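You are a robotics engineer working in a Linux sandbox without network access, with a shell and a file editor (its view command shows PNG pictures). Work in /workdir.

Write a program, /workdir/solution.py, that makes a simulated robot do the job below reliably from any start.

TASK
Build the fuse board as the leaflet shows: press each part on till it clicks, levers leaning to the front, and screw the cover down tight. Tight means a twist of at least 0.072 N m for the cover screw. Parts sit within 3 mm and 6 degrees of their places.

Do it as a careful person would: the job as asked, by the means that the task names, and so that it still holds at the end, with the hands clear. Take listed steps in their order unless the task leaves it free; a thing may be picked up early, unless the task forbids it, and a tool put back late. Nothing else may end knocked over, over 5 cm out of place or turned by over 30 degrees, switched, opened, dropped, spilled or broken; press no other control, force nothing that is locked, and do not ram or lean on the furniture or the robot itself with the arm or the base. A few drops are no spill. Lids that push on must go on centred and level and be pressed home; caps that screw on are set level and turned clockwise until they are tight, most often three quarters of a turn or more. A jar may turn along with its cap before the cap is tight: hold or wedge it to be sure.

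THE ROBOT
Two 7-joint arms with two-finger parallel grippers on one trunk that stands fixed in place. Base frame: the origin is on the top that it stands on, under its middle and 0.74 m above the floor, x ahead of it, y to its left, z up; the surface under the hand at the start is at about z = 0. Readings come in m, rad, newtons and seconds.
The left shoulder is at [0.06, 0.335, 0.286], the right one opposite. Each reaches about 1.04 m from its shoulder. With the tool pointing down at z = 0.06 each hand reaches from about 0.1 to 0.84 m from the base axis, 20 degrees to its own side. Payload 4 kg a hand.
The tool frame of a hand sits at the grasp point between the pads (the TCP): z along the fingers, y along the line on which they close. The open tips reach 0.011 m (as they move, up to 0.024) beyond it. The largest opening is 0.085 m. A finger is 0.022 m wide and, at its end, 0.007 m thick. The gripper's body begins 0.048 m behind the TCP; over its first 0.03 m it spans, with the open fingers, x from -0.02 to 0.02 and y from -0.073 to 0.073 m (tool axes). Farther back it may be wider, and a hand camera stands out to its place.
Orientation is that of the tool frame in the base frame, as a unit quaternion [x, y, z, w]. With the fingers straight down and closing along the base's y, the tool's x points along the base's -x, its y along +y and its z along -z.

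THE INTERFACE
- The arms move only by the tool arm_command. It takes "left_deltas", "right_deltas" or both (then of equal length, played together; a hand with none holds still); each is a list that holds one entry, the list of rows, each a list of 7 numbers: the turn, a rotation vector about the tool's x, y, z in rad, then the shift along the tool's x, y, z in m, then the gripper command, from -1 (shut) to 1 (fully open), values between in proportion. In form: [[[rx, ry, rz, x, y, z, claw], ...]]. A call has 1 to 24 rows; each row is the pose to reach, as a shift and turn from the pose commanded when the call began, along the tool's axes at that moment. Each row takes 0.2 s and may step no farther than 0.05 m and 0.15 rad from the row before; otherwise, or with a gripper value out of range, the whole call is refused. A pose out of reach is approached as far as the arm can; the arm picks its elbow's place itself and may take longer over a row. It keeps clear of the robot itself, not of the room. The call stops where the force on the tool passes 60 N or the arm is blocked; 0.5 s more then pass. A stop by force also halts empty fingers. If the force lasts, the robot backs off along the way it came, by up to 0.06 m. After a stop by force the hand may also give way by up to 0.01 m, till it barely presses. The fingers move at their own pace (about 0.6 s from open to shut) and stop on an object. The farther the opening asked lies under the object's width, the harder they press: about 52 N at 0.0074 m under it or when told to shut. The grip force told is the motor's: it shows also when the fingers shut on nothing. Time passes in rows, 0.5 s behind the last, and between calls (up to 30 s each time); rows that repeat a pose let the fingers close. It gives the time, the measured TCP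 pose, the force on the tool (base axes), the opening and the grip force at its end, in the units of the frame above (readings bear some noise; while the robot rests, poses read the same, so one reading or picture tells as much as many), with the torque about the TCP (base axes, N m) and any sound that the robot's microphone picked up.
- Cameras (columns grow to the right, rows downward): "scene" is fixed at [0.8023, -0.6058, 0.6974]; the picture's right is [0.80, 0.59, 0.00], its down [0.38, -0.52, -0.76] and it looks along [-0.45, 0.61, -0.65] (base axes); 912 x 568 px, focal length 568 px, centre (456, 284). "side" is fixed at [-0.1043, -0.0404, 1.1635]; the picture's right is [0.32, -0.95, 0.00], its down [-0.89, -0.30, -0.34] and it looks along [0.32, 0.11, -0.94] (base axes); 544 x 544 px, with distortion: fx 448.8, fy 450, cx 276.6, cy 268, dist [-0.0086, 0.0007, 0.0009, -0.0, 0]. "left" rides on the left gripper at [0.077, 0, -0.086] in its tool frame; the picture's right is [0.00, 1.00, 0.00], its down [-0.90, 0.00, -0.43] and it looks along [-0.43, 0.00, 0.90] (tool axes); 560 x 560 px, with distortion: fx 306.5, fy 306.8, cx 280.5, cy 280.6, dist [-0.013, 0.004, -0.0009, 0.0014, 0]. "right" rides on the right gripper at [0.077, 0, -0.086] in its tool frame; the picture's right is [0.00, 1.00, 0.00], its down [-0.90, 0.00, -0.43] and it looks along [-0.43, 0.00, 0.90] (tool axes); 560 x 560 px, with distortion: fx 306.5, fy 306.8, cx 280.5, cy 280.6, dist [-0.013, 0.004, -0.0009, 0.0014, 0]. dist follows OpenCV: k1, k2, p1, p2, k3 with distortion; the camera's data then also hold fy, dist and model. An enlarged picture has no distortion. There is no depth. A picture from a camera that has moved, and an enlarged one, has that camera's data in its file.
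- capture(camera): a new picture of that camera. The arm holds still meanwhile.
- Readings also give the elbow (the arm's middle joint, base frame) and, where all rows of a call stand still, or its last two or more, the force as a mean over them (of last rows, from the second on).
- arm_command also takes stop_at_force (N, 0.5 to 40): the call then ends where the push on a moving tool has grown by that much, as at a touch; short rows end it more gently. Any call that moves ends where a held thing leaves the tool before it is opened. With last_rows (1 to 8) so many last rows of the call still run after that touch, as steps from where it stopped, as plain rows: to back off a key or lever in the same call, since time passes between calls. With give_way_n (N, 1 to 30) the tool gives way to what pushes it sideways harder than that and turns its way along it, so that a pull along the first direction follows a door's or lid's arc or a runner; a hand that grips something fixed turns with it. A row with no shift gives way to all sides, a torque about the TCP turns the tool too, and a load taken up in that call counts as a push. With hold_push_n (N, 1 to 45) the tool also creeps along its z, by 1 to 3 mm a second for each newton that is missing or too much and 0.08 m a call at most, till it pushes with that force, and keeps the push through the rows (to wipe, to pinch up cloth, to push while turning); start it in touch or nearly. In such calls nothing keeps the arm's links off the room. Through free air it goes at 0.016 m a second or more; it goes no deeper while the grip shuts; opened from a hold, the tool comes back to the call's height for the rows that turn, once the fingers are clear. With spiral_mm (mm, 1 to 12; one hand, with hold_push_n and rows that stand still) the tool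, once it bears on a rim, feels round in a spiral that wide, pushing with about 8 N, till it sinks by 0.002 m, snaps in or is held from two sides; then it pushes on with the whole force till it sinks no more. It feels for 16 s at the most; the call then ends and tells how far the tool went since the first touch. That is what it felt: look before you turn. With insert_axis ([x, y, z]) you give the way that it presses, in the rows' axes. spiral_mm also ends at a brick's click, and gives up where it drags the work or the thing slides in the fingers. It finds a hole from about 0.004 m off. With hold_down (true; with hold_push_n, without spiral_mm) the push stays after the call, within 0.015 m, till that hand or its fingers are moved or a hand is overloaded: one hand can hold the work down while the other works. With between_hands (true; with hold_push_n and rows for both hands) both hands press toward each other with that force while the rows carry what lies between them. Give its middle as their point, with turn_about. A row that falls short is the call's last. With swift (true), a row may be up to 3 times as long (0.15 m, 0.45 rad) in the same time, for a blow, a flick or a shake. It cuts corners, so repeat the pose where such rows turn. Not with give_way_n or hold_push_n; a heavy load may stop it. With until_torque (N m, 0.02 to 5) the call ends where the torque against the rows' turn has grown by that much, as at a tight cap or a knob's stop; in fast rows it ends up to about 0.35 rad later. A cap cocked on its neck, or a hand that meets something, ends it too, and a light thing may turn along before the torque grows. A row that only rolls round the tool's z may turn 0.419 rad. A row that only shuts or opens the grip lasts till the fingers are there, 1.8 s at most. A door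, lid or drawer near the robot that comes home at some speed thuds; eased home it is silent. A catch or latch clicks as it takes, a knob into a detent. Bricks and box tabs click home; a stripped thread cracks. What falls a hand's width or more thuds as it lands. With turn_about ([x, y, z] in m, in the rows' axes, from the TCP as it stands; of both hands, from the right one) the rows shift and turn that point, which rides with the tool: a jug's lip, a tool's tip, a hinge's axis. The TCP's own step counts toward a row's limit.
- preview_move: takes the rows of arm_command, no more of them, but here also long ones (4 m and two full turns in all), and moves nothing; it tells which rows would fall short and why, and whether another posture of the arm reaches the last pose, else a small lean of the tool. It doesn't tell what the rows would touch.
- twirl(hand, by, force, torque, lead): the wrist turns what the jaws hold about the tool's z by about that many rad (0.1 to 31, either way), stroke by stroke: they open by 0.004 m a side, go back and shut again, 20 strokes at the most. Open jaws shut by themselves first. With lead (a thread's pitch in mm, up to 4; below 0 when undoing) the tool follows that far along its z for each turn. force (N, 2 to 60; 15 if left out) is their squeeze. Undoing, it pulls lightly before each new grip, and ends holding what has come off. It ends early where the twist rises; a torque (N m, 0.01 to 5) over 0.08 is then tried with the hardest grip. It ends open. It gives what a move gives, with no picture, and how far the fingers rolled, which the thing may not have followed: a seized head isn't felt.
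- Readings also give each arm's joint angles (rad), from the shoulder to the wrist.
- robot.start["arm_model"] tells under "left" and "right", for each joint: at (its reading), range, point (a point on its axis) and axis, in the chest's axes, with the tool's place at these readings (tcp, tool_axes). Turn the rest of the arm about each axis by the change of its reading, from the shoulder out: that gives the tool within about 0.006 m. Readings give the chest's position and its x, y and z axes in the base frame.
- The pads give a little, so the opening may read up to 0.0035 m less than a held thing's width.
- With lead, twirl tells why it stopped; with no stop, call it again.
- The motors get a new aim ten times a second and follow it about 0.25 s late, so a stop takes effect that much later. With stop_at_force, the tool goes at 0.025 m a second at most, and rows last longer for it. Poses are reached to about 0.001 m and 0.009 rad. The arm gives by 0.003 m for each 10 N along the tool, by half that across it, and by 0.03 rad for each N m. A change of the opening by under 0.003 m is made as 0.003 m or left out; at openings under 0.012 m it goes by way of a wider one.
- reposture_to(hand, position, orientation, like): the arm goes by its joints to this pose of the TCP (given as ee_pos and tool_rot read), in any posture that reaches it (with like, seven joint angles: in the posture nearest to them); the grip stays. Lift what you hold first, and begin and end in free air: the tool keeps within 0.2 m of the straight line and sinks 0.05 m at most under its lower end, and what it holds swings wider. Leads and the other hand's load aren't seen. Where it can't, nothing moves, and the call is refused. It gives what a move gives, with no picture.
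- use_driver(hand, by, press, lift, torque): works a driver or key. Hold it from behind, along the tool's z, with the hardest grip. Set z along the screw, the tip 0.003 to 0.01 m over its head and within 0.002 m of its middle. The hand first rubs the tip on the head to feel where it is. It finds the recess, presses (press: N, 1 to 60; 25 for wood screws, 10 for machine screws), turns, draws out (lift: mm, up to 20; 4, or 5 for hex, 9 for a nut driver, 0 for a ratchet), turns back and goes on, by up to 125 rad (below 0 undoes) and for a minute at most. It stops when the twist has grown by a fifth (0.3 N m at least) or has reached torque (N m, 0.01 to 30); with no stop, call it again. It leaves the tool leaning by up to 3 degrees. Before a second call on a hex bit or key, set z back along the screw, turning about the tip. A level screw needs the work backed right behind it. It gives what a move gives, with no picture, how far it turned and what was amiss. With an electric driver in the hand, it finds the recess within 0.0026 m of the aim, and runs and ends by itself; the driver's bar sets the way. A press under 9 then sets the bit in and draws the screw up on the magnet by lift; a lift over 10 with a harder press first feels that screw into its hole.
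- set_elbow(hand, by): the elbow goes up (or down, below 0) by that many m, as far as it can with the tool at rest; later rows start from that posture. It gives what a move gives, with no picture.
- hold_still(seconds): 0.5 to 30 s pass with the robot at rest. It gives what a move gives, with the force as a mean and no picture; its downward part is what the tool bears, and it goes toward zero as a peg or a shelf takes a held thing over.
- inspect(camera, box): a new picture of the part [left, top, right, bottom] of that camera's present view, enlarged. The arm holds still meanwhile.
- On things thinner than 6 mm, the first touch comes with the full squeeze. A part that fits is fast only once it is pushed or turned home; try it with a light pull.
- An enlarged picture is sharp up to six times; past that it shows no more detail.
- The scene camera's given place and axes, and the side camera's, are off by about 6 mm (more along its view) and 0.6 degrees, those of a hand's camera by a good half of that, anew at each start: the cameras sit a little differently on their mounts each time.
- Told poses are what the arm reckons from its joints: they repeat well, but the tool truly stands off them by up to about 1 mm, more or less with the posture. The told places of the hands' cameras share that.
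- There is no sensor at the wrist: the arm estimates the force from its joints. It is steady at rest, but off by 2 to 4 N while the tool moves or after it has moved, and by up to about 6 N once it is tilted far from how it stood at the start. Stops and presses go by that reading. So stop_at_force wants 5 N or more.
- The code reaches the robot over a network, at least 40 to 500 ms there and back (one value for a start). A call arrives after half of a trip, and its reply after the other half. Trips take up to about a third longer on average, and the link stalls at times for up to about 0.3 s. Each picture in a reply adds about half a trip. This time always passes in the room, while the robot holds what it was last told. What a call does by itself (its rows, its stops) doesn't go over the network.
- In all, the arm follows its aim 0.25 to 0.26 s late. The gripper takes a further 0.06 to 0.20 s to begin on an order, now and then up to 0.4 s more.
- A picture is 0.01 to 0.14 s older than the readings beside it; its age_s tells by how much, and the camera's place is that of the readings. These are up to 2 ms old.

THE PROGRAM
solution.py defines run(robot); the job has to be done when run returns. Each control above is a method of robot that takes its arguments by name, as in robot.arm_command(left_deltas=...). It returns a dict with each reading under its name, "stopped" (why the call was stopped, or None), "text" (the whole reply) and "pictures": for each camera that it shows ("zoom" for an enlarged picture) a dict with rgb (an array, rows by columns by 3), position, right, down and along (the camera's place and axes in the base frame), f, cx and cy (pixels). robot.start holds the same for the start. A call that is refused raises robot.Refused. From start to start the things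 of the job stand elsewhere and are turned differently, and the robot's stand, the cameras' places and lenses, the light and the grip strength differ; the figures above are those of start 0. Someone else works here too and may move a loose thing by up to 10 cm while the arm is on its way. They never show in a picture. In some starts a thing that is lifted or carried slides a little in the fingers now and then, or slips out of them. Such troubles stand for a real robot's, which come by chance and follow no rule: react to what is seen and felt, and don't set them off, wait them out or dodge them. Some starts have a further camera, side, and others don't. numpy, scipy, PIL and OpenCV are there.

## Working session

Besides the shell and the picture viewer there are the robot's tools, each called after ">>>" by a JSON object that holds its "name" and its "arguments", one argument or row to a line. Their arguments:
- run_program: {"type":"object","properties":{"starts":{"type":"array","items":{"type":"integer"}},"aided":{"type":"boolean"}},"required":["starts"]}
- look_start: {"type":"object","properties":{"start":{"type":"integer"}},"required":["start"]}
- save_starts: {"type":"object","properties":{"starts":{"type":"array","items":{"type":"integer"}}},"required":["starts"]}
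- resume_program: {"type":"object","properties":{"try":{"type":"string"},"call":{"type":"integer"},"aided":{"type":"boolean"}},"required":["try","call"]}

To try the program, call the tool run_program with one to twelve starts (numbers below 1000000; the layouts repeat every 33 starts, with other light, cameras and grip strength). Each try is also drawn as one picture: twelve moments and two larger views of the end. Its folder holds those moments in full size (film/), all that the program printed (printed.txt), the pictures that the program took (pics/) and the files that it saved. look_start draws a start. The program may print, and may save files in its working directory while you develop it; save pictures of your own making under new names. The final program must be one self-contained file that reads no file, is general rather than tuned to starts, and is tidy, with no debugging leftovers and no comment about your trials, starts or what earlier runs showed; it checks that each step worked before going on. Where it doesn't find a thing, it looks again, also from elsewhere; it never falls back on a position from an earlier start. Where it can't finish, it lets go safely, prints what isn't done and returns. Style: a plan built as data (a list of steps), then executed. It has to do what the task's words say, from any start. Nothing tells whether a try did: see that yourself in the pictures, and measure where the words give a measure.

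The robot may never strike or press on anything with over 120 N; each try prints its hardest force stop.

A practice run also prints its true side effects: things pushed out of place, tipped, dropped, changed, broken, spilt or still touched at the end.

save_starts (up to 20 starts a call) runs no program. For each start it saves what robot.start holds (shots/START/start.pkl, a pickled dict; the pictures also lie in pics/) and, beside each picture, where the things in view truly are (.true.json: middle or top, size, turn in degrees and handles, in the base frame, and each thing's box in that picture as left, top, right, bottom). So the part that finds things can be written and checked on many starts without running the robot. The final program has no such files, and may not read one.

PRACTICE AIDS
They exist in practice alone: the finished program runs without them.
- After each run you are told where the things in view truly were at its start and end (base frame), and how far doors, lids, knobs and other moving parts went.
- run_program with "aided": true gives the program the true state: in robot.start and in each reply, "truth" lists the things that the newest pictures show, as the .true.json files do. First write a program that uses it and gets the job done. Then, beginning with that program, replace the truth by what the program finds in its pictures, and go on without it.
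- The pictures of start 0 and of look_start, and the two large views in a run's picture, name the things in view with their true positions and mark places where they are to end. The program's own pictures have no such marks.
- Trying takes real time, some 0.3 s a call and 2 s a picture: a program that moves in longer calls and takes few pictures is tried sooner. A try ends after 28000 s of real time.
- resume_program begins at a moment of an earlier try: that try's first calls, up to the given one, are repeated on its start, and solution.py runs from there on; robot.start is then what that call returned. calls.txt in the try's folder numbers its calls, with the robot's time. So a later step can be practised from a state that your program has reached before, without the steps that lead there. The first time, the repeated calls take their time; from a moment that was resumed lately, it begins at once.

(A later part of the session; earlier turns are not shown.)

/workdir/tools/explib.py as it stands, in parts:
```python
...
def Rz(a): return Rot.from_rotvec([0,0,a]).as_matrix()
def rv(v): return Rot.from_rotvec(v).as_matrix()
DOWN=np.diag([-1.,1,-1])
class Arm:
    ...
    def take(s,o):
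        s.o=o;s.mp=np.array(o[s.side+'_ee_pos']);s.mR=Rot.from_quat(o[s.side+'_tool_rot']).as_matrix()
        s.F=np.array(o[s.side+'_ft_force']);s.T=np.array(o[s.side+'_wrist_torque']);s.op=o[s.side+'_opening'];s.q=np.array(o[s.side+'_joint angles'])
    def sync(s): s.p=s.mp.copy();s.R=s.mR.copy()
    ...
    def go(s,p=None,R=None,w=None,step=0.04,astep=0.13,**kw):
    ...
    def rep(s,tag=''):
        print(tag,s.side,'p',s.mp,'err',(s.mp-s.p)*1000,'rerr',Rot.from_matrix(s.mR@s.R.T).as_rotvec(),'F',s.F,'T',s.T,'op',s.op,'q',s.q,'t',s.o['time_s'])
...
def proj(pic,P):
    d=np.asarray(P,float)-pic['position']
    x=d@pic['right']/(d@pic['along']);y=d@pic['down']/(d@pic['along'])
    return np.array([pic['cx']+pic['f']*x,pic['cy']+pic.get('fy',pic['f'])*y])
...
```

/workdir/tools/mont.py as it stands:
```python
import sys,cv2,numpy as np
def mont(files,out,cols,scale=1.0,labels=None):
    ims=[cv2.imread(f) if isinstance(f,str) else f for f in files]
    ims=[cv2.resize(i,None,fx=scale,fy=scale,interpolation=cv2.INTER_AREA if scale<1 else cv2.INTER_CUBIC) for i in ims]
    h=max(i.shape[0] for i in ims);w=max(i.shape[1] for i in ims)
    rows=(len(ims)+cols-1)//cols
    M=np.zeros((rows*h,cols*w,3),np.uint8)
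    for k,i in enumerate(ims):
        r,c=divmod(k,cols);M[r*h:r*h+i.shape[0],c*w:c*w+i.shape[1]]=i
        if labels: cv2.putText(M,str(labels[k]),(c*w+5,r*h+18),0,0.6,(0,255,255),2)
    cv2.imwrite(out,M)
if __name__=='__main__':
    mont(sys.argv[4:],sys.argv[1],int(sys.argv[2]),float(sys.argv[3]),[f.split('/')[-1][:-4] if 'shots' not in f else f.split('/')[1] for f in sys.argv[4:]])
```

View /workdir/tmp/a.png

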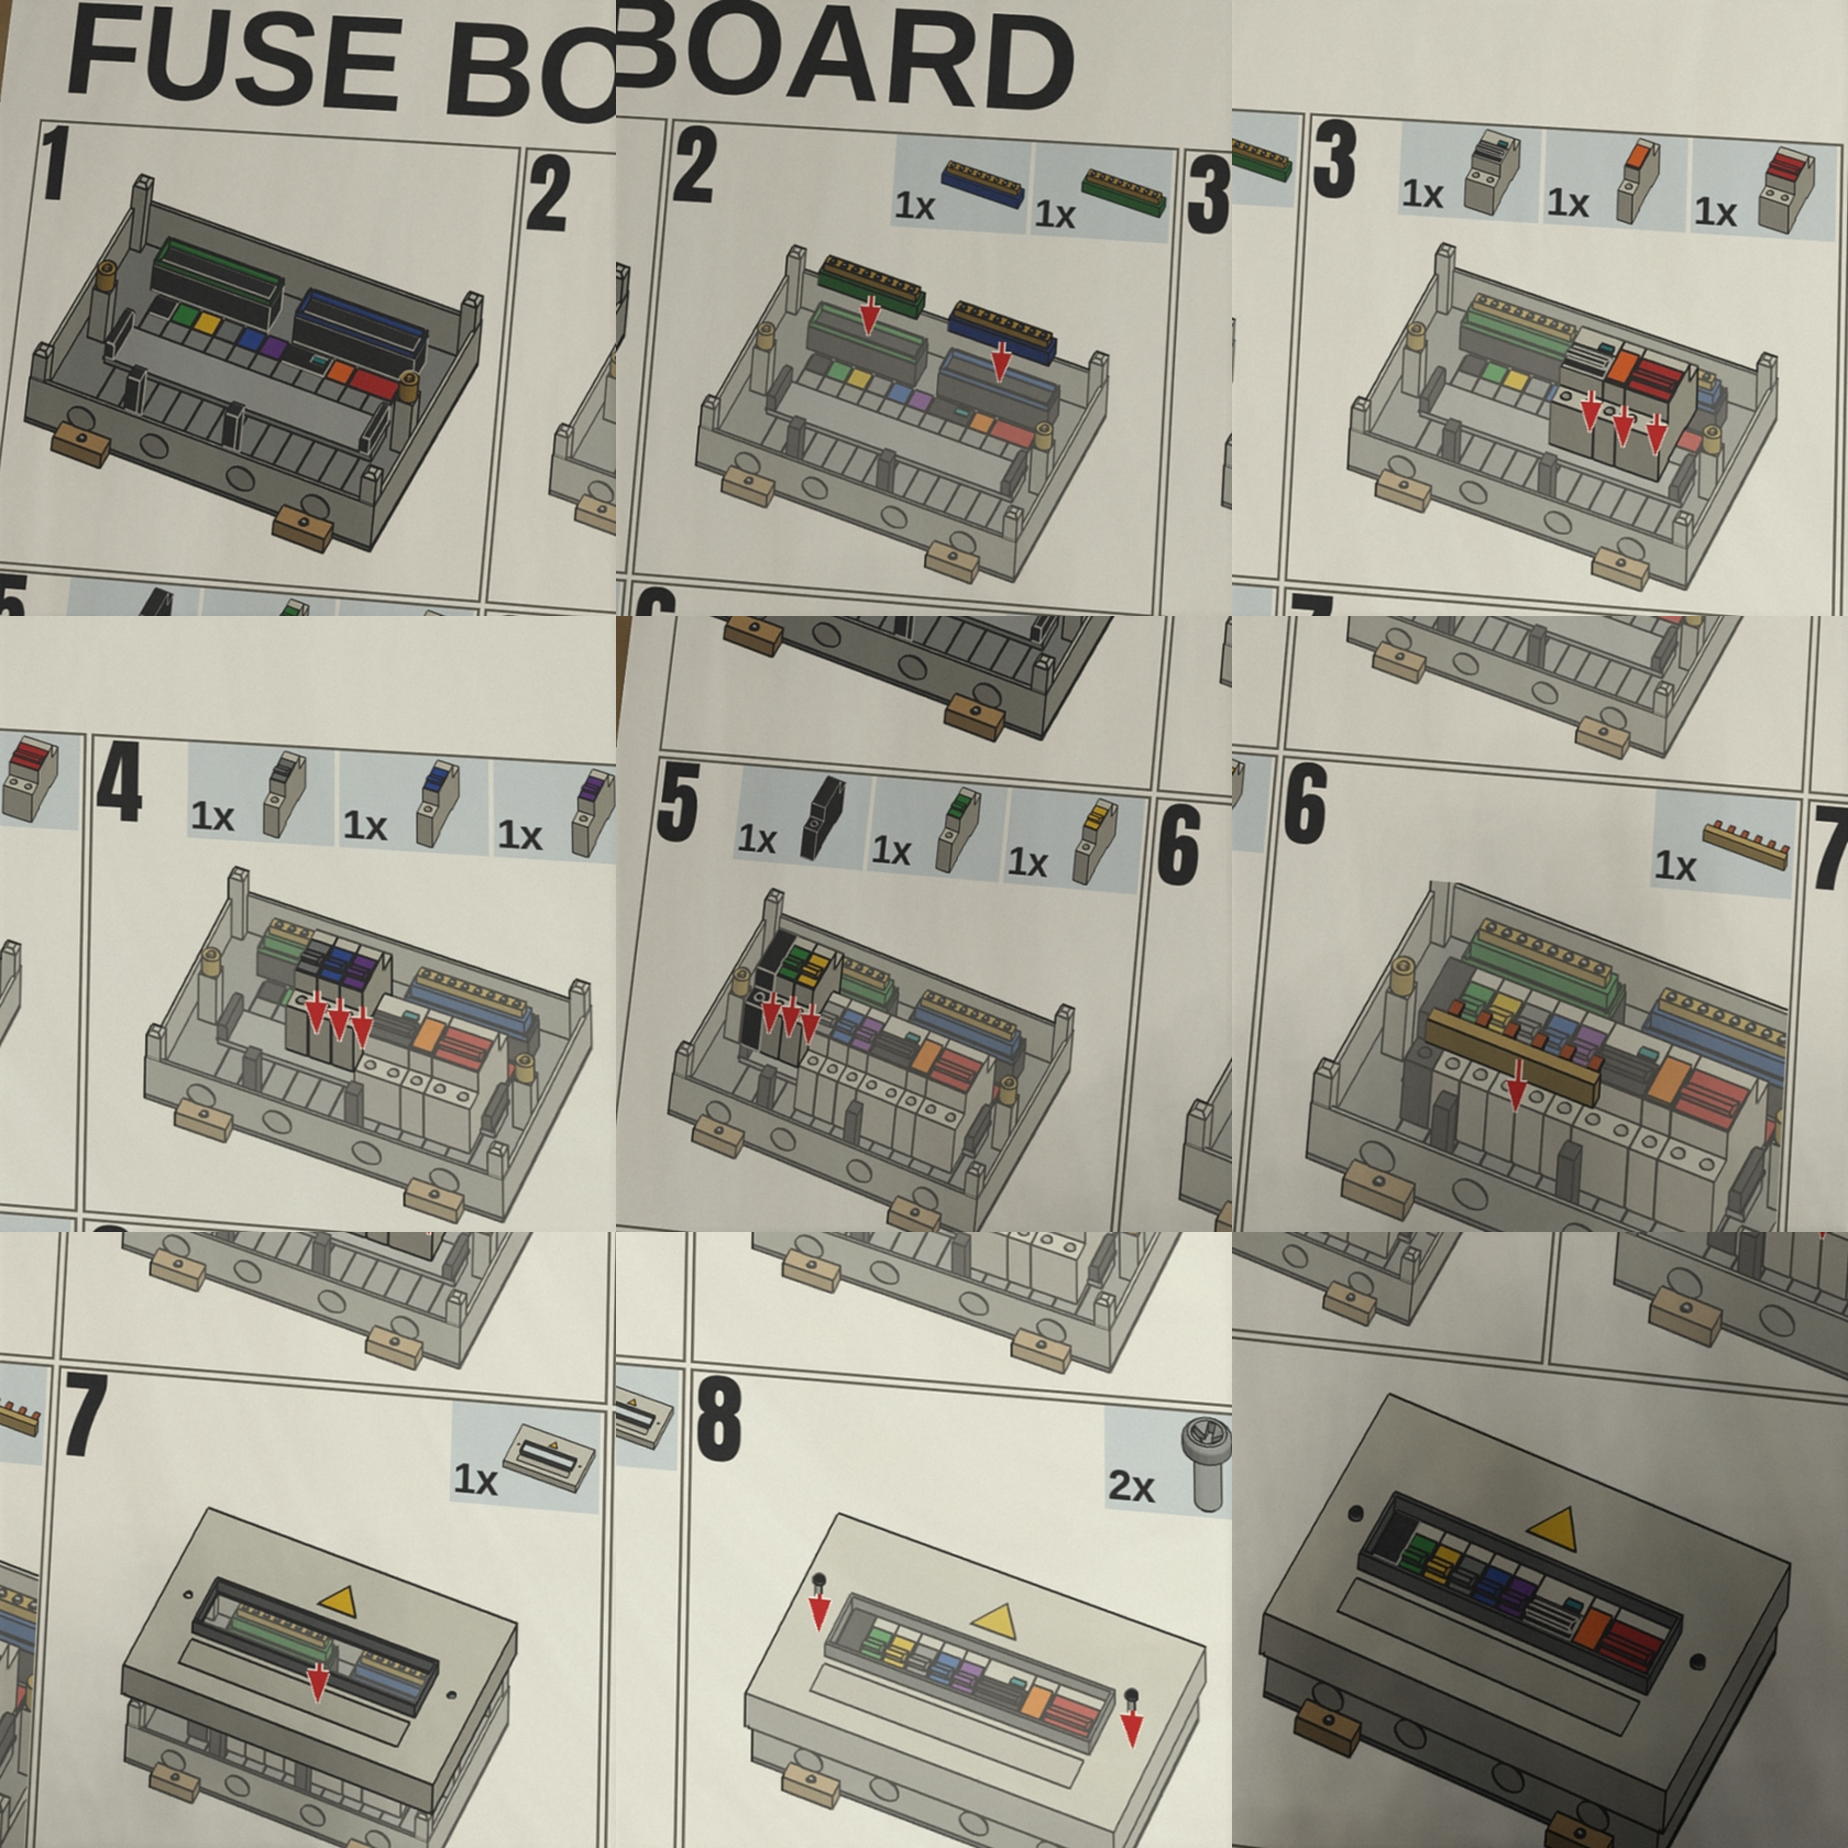

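```bash
cd /workdir; python3 - <<'E'
import sys;sys.path.insert(0,'tools')
from mont import *
import pickle,json
from explib import proj
ims=[];lab=[]
for s in range(33):
    st=pickle.load(open(f'shots/{s}/start.pkl','rb'))
    pic=st['pictures']['side']
    # top-down rectification of the side picture
    xs=np.arange(0.75,0.05,-0.002);ys=np.arange(0.45,-0.25,-0.002)
    X,Y=np.meshgrid(xs,ys,indexing='ij')
    d=np.stack([X,Y,0*X+0.01],-1)-pic['position']
    z=d@pic['along'];u=pic['cx']+pic['f']*(d@pic['right'])/z;v=pic['cy']+pic['f']*(d@pic['down'])/z
    ims.append(cv2.remap(pic['rgb'][:,:,::-1].copy(),u.astype('f4'),v.astype('f4'),cv2.INTER_CUBIC));lab.append(s)
keep=[0,2,3,5,6,7,8,9,10,16,17,18,19,20,21,22,26,29,30,32]
mont([ims[k] for k in keep],'tmp/a.png',5,1.0,keep)
E
```

```text
(no output)
```

View /workdir/tmp/a.png

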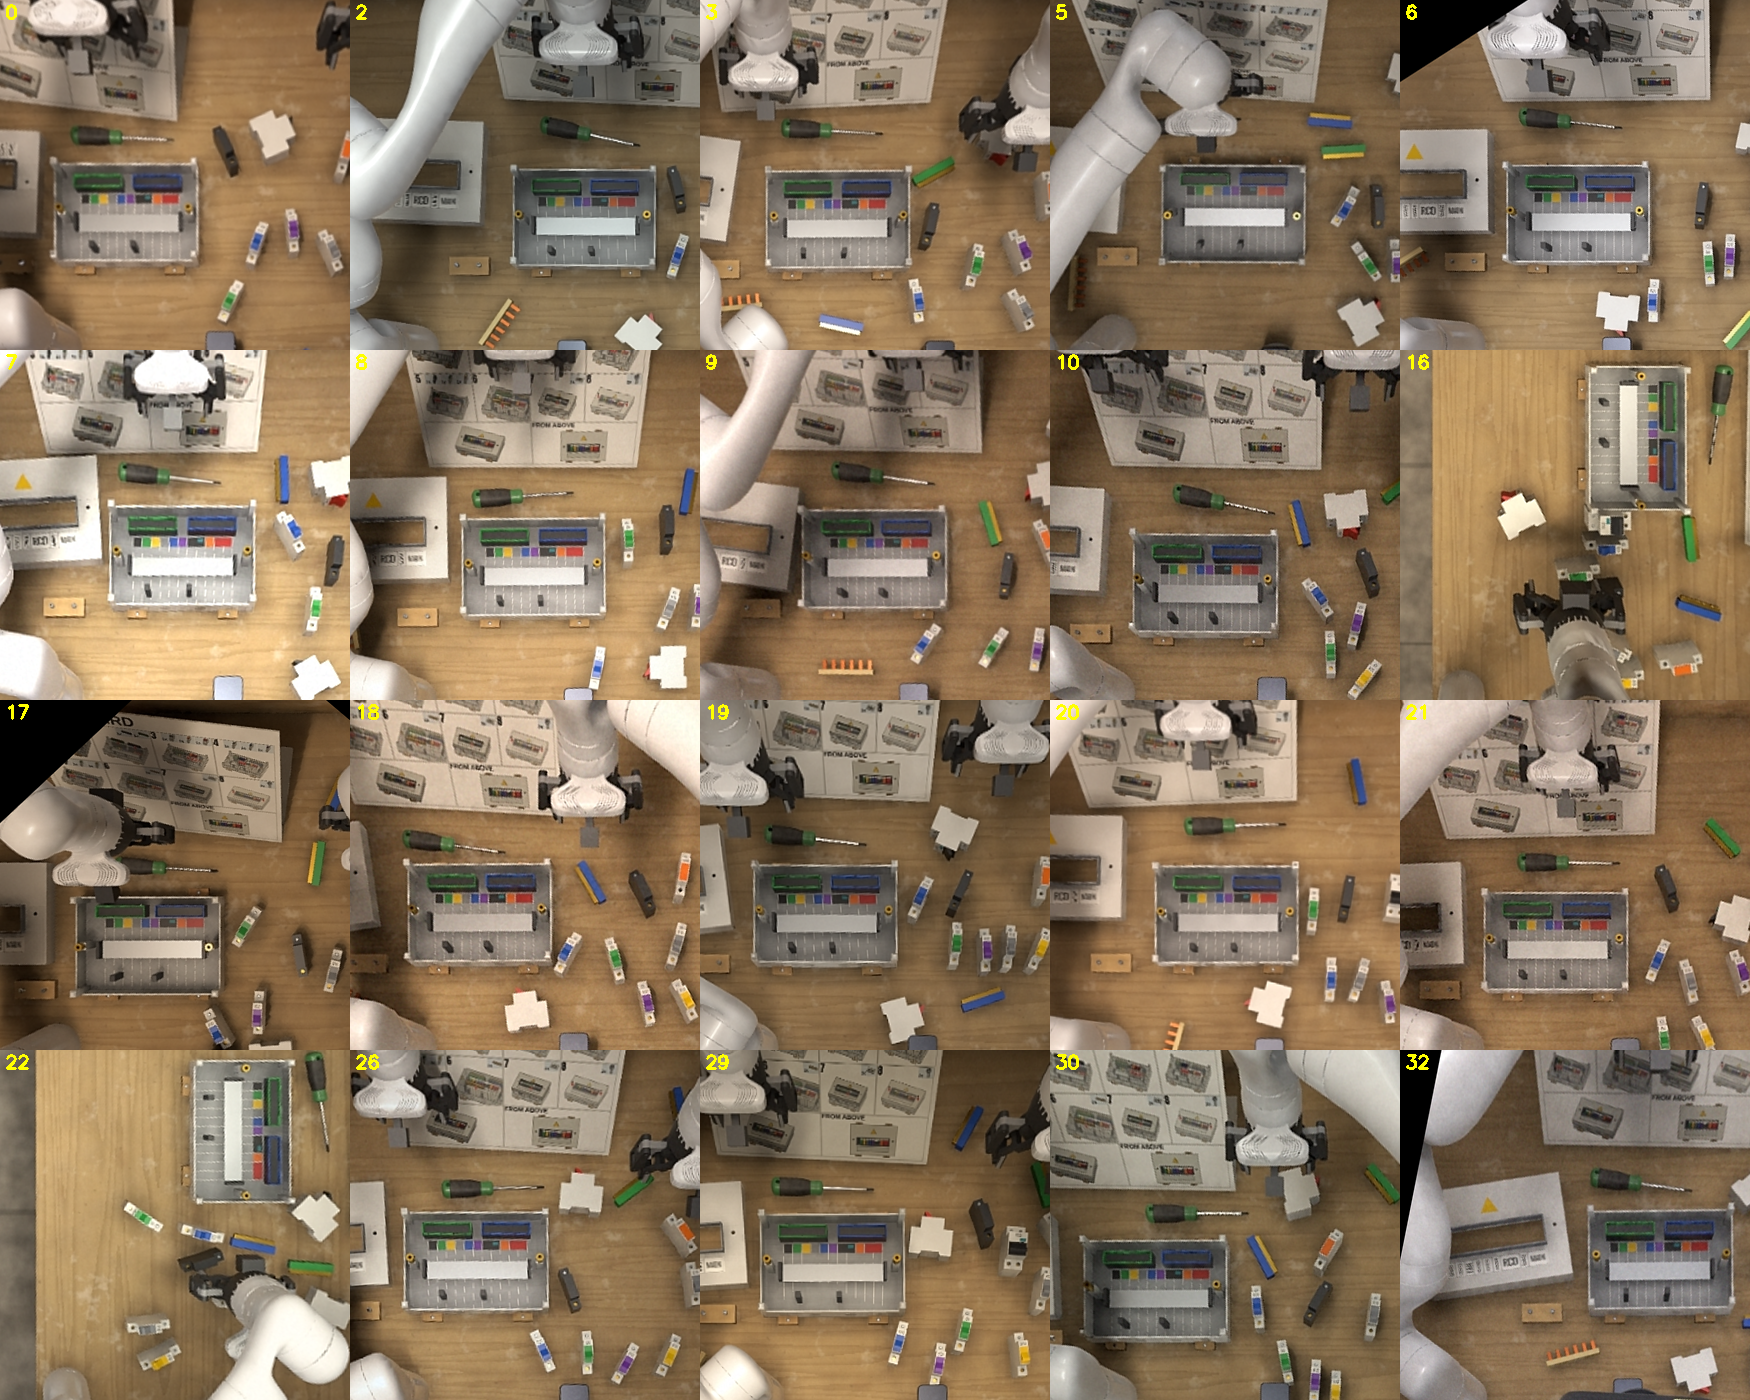

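```bash
cd /workdir
cat >> tools/explib.py <<'E'
CAMP=np.array([0.077,0,-0.086])
def viewpose(target,dist,tilt,az,yaw):
    """tool z leans by tilt toward azimuth az; camera is dist from target, which lies 12 deg off tool z"""
    R=rv(np.array([math.sin(az),-math.cos(az),0])*tilt)@Rz(yaw)@DOWN
    d=R@np.array([-math.sin(0.17),0,math.cos(0.17)])
    return np.asarray(target)-d*dist-R@CAMP,R
def rep_to(A,p,R,like=None):
    kw={} if like is None else {'like':[float(x) for x in like]}
    o=A.r.reposture_to(hand=A.side,position=[float(x) for x in p],orientation=[float(x) for x in Rot.from_matrix(R).as_quat()],**kw)
    A.take(o);A.p=np.array(p,float);A.R=R.copy()
    if o['stopped']: print('STOP',o['stopped']);A.sync()
    return o
LOG=[]
def snap(A,tag,box=None):
    if box is None: o=A.r.capture(camera=A.side);pic=o['pictures'][A.side]
    else: o=A.r.inspect(camera=A.side,box=[int(round(b)) for b in box]);pic=o['pictures']['zoom']
    LOG.append(dict(tag=tag,side=A.side,pic=pic,p=A.mp.copy(),R=A.mR.copy(),q=A.q.copy(),op=A.op,box=box,truth=o.get('truth')))
    return pic
def savelog(): pickle.dump(LOG,open('log.pkl','wb'))
def zbox(pic,P,half):
    u,v=proj(pic,P);u=min(max(u,half),560-half);v=min(max(v,half),560-half)
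    return [u-half,v-half,u+half,v+half]
E
cat > tmp/e1.py <<'E'
def run(robot):
    import os,sys
    print(os.getcwd(),os.cpu_count(),os.path.exists('/workdir/tools/explib.py'))
    L=Arm(robot,'left');Rr=Arm(robot,'right')
    rad=math.radians
    B=np.array([0.33,0.195,0.02])
    def view(A,tag,T,dist,tilt,az,yaw,half=None,pts=None):
        p,R=viewpose(T,dist,rad(tilt),rad(az),rad(yaw))
        if A.mp[2]<0.22: A.go(A.p+[0,0,0.24-A.mp[2]])
        try: o=rep_to(A,p,R,A.q)
        except robot.Refused as e: print(tag,'refused',e);return
        A.take(robot.hold_still(seconds=0.5))
        A.rep(tag)
        pic=snap(A,tag)
        for P in (pts if pts is not None else [T] if half else []): snap(A,tag+'z',zbox(pic,P,half))
    Rr.go([0.35,-0.4,0.37])
    Q=[B+[a,b,0] for a in (-0.045,0.045) for b in (-0.07,0.07)]
    view(L,'box0',B,0.30,0,0,0,95,Q)
    view(L,'box1',B,0.30,35,0,0,95,Q)
    view(L,'box2',B,0.32,40,-90,-90,95,Q)
    view(L,'box3',B,0.32,30,90,90,95,Q)
    view(L,'box4',B,0.34,25,180,180,95,Q)
    C=np.array([0.384,0.505,0.04])
    view(L,'cov0',C,0.30,0,0,0,95,[C+[a,b,0] for a in (-0.045,0.045) for b in (-0.07,0.07)])
    view(L,'cov1',C,0.32,45,45,45,140)
    view(L,'cov2',C,0.32,40,90,90,140)
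    S=np.array([0.225,0.42,0.016])
    view(L,'scr0',S,0.22,0,0,90,65)
    view(L,'scr1',S,0.24,45,150,150,65)
    U=np.array([0.157,0.599,0.01])
    view(L,'bus0',U,0.22,0,0,90,90)
    view(L,'bus1',U,0.24,45,150,150,90)
    view(L,'bus2',U,0.24,45,60,60,90)
    L.go(L.p+[0,0,0.15]); rep_to(L,[0.35,0.45,0.35],DOWN)
    T=np.array([0.279,-0.138,0.05])
    view(Rr,'pur0',T,0.25,0,0,0,75)
    view(Rr,'pur1',T,0.25,40,0,0,75)
    view(Rr,'pur2',T,0.25,40,80,80,75)
    T=np.array([0.479,-0.109,0.02])
    view(Rr,'rcd0',T,0.25,0,0,0,85)
    view(Rr,'rcd1',T,0.25,45,170,170,85)
    view(Rr,'rcd2',T,0.25,45,80,80,85)
    view(Rr,'rcd3',T,0.25,45,0,0,85)
    T=np.array([0.451,-0.336,0.02])
    view(Rr,'iso0',T,0.25,0,0,0,85)
    view(Rr,'iso1',T,0.25,55,118,118,85)
    view(Rr,'iso2',T,0.25,50,-40,-40,85)
    T=np.array([0.431,-0.243,0.04])
    view(Rr,'sur0',T,0.25,0,0,0,75)
    view(Rr,'sur1',T,0.25,55,75,75,75)
    T=np.array([0.442,-0.008,0.04])
    view(Rr,'bla0',T,0.25,0,0,0,75)
    view(Rr,'bla1',T,0.25,50,90,90,75)
    T=np.array([0.267,-0.368,0.01])
    view(Rr,'gre0',T,0.22,0,0,0,75)
    view(Rr,'gre1',T,0.22,50,110,110,75)
    view(Rr,'gre2',T,0.24,45,180,180,75)
    savelog()
E
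cat tools/explib.py tmp/e1.py > solution.py
```

```text
(no output)
```

>>> {"name": "run_program", "arguments": {
  "starts": [0],
  "aided": true
}}

```text
start 0: the program ran to its end; ended at 242 s after 142 calls; force stops 0; side effects: none; picture: runs/005_start0/film.png
truly, at the start (base frame, m): fuse board cover middle [0.384, 0.505, 0.025], turned 88.0 degrees; blank module middle [0.442, -0.008, 0.036], turned -65.0 degrees; green breaker middle [0.142, -0.018, 0.041], turned -115.0 degrees; yellow breaker middle [0.206, -0.271, 0.041], turned -95.0 degrees; grey breaker middle [0.24, -0.212, 0.041], turned -66.0 degrees; blue breaker middle [0.255, -0.07, 0.041], turned -110.0 degrees; purple breaker middle [0.279, -0.138, 0.041], turned -84.0 degrees; earth leakage trip middle [0.479, -0.109, 0.018], turned -103.0 degrees; surge module middle [0.431, -0.243, 0.037], turned -104.0 degrees; main isolator middle [0.451, -0.336, 0.018], turned -152.0 degrees; busbar middle [0.157, 0.599, 0.01], turned -113.0 degrees; green terminal bar middle [0.267, -0.368, 0.008], turned -2.0 degrees; blue terminal bar middle [0.016, -0.146, 0.008], turned -44.0 degrees; cover screw middle [0.225, 0.442, 0.016], turned -90.0 degrees; cover screw middle [0.225, 0.398, 0.016], turned -90.0 degrees; green screwdriver middle [0.478, 0.198, 0.015], turned -91.0 degrees
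truly, at the end (base frame, m): fuse board cover middle [0.384, 0.505, 0.025], turned 88.0 degrees; blank module middle [0.442, -0.008, 0.036], turned -65.0 degrees; green breaker middle [0.142, -0.018, 0.041], turned -115.0 degrees; yellow breaker middle [0.206, -0.271, 0.041], turned -95.0 degrees; grey breaker middle [0.24, -0.212, 0.041], turned -66.0 degrees; blue breaker middle [0.255, -0.07, 0.041], turned -110.0 degrees; purple breaker middle [0.279, -0.138, 0.041], turned -84.0 degrees; earth leakage trip middle [0.479, -0.109, 0.018], turned -103.0 degrees; surge module middle [0.431, -0.243, 0.037], turned -104.0 degrees; main isolator middle [0.451, -0.336, 0.018], turned -152.0 degrees; busbar middle [0.157, 0.599, 0.01], turned -113.0 degrees; green terminal bar middle [0.267, -0.368, 0.008], turned -2.0 degrees; blue terminal bar middle [0.016, -0.146, 0.008], turned -44.0 degrees; leaflet middle [0.635, 0.287, 0.133], turned -97.0 degrees; green screwdriver middle [0.478, 0.198, 0.015], turned -91.0 degrees
-2.6 -2.3] T [ 0.38  0.22 -0.13] op 0.0851 q [ 1.143  0.969  1.449  1.525 -0.965  1.497 -2.817] t 140.5
rcd1 refused it found no way there; nothing moved
rcd2 right p [ 0.4634 -0.1965  0.1588] err [-0.1666  0.0273  0.843 ] rerr [-0.0013 -0.0019 -0.0057] F [ 1.4  0.8 -1.1] T [0.12 0.28 0.43] op 0.0851 q [ 2.162 -0.824  2.061  2.105 -0.161  0.496 -1.506] t 149.6
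rcd3 right p [ 0.3903 -0.109   0.1586] err [0.1775 0.     0.643 ] rerr [0.0003 0.004  0.0045] F [ 0.   1.  -0.1] T [ 0.01  0.24 -0.15] op 0.0851 q [ 1.463  0.389  0.471  2.478 -1.349 -0.501 -2.768] t 157.7
iso0 right p [ 0.4856 -0.336   0.1809] err [-0.1044  0.      0.5038] rerr [-0.004 -0.002  0.002] F [ 0.1 -1.4 -0.8] T [ 0.13  0.26 -0.16] op 0.0851 q [ 2.295 -0.836  1.74   1.803 -2.274 -1.293 -0.787] t 166.1
iso1 right p [ 0.5031 -0.4347  0.1409] err [-0.2382 -0.2661  0.4723] rerr [-0.003   0.0015  0.0019] F [ 1.2  3.6 -2.3] T [0.02 0.52 0.49] op 0.0851 q [ 2.196 -1.648  1.319  1.    -2.335 -2.046  1.7  ] t 177.3
iso2 refused it found no way there; nothing moved
sur0 right p [ 0.4659 -0.243   0.2004] err [0.1956 0.     0.0038] rerr [-0.002  0.002  0.002] F [ 0.  -1.  -0.2] T [0.07 0.18 0.  ] op 0.0851 q [ 0.024  0.382 -0.253  1.765 -3.03  -1.011 -0.319] t 190.0
sur1 right p [ 0.4025 -0.3503  0.1602] err [ 0.354   0.3845 -0.2277] rerr [-0.0034  0.0041 -0.0001] F [ 2.2  4.7 -0.5] T [-0.22  0.4   0.09] op 0.0851 q [-1.529  1.513 -1.658  2.04  -2.429 -1.     1.011] t 198.4
bla0 right p [ 0.4766 -0.008   0.2005] err [-0.1044  0.      0.1038] rerr [-0.002 -0.002 -0.002] F [-0.2 -2.2 -0.8] T [ 0.35  0.02 -0.06] op 0.0851 q [ 0.311  0.688 -0.632  1.358 -2.73  -1.229 -0.972] t 208.7
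bla1 right p [ 0.4421 -0.1084  0.1701] err [0.1    0.163  0.4142] rerr [-0.0029  0.0045  0.0037] F [ 0.3  3.  -1.4] T [-0.08  0.29  0.09] op 0.0851 q [-0.826  1.279 -1.534  2.021 -2.34  -0.651  0.691] t 217.4
gre0 right p [ 0.3067 -0.368   0.1407] err [-0.0799  0.     -0.1286] rerr [ 0.006 -0.002  0.004] F [ 2.2 -1.   0. ] T [ 0.12  0.44 -0.04] op 0.0851 q [-1.087  0.337 -1.127  2.328 -2.679 -0.717 -0.374] t 224.8
gre1 right p [ 0.2927 -0.4384  0.1244] err [ 0.168  -0.2514 -0.1682] rerr [-0.0007  0.0005 -0.0005] F [2.3 2.5 1.4] T [-0.57  0.37  0.61] op 0.0851 q [-1.511  1.536 -1.613  1.798 -2.487 -1.641  1.583] t 234.2
gre2 right p [ 0.3476 -0.3677  0.1426] err [-0.1121  0.3     0.4159] rerr [-0.0037 -0.0014  0.0015] F [ 1.5 -1.3 -0.6] T [-0.03  0.23 -0.13] op 0.0851 q [-0.656  1.112 -1.141  1.595 -2.566 -1.785  2.452] t 241.3
```

```bash
cd /workdir; ls runs/005_start0; head -c 1500 runs/005_start0/printed.txt; grep -c refused runs/005_start0/printed.txt; cat > tools/showlog.py <<'E'
import sys,pickle;sys.path.insert(0,'/workdir/tools')
from mont import *
L=pickle.load(open(sys.argv[1],'rb'))
sel=[i for i,l in enumerate(L) if any(l['tag']==t or (t.endswith('*') and l['tag'].startswith(t[:-1])) or t==str(i) for t in sys.argv[4:])]
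mont([L[i]['pic']['rgb'][:,:,::-1].copy() for i in sel],'/workdir/tmp/a.png',int(sys.argv[2]),float(sys.argv[3]),[f"{i} {L[i]['tag']}" for i in sel])
E
python3 tools/showlog.py runs/005_start0/log.pkl 4 0.85 box0z box1z box2z box3z
```

```text
calls.txt
film
film.png
log.pkl
pics
printed.txt
solution.py
/workdir/runs/005_start0 2 True
box0 left p [0.3567 0.1952 0.2296] err [ 0.4547  0.2    -0.0754] rerr [0.004 0.    0.004] F [-0.5 -0.9  2.6] T [ 0.17 -0.18  0.07] op 0.0851 q [-0.349  0.244 -0.927  1.958  0.229  1.047  2.459] t 6.0
box1 refused it found no way there; nothing moved
box2 left p [0.3302 0.3254 0.2106] err [0.2    0.4658 0.1841] rerr [-0.0009 -0.     -0.    ] F [ 0.4 -0.3  0.2] T [0.13 0.04 0.21] op 0.0851 q [-0.321  0.318  0.382  2.133  2.491 -1.302  2.656] t 17.8
box3 left p [0.3298 0.0998 0.2299] err [-0.2    -0.3052 -0.1859] rerr [ 0.0027 -0.      0.    ] F [0.8 1.4 0.7] T [-0.32  0.    0.15] op 0.0851 q [1.251 0.511 0.443 1.62  0.141 1.445 0.71 ] t 31.8
box4 left p [0.4174 0.1949 0.2542] err [-0.2206 -0.1     0.208 ] rerr [ 0.0024 -0.0007  0.0015] F [-1.5 -1.   0.4] T [ 0.16 -0.26  0.07] op 0.0851 q [ 0.721  0.609  0.775  1.429 -0.393  1.71   0.086] t 38.0
cov0 left p [0.4105 0.5052 0.2498] err [0.2547 0.2    0.1246] rerr [-0.004  0.    -0.004] F [ 0.4 -1.   1.2] T [0.2  0.08 0.18] op 0.0851 q [ 0.398  0.443  1.239  1.778 -0.447  1.246 -2.176] t 48.8
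cov1 refused it found no way there; nothing moved
cov2 left p [0.3839 0.3755 0.2302] err [-0.1     0.4342 -0.2159] rerr [ 0.0017 -0.0018  0.0008] F [-0.7  1.7  0.4] T [-0.24 -0.06 -0.01] op 0.0851 q [-0.368  0.63  -1.197  1.993  0.958  1.67   0.339] t 60.6
scr0 left p [0.2253 0.46   0.147 ] err [0.3    0.2201 0.1714] rerr [ 0.0028 -0.     -0.0028] F [ 0.5 -0.8  1.3] T [0.18 0.04 0.15] op 0.0851 q [-1.428  1.356 5
```

View /workdir/tmp/a.png

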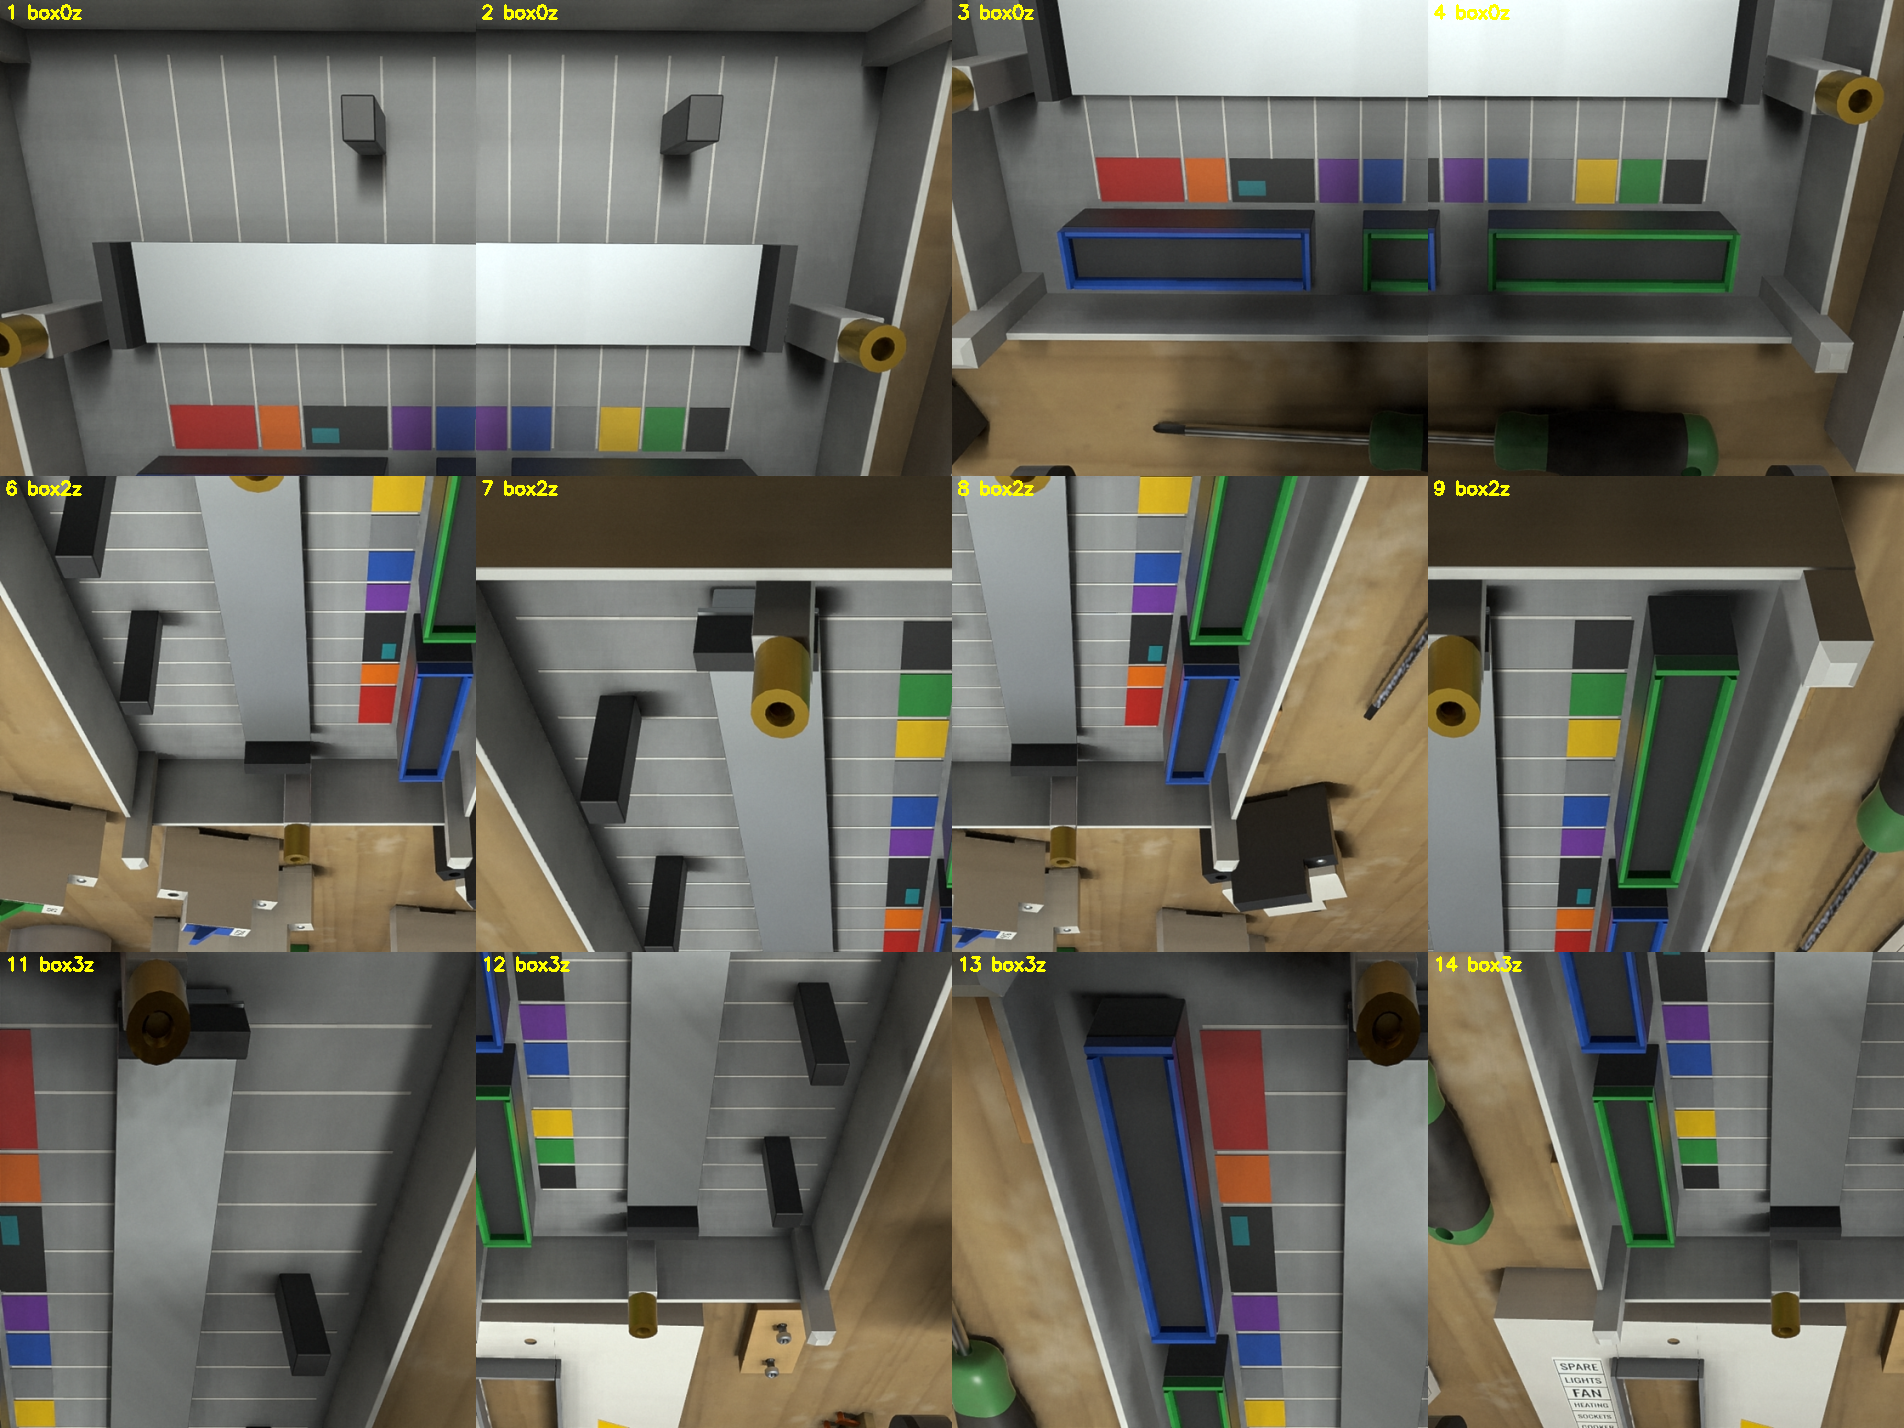

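```bash
cd /workdir; python3 tools/showlog.py runs/005_start0/log.pkl 4 0.85 pur0z pur1z pur2z rcd0z rcd2z rcd3z iso0z iso1z sur0z sur1z bla0z bla1z gre0z gre1z gre2z; cp tmp/a.png tmp/b.png;  python3 tools/showlog.py runs/005_start0/log.pkl 4 0.85 cov0 cov0z cov2 cov2z scr0z scr1z bus0z bus1z bus2z
```

```text
(no output)
```

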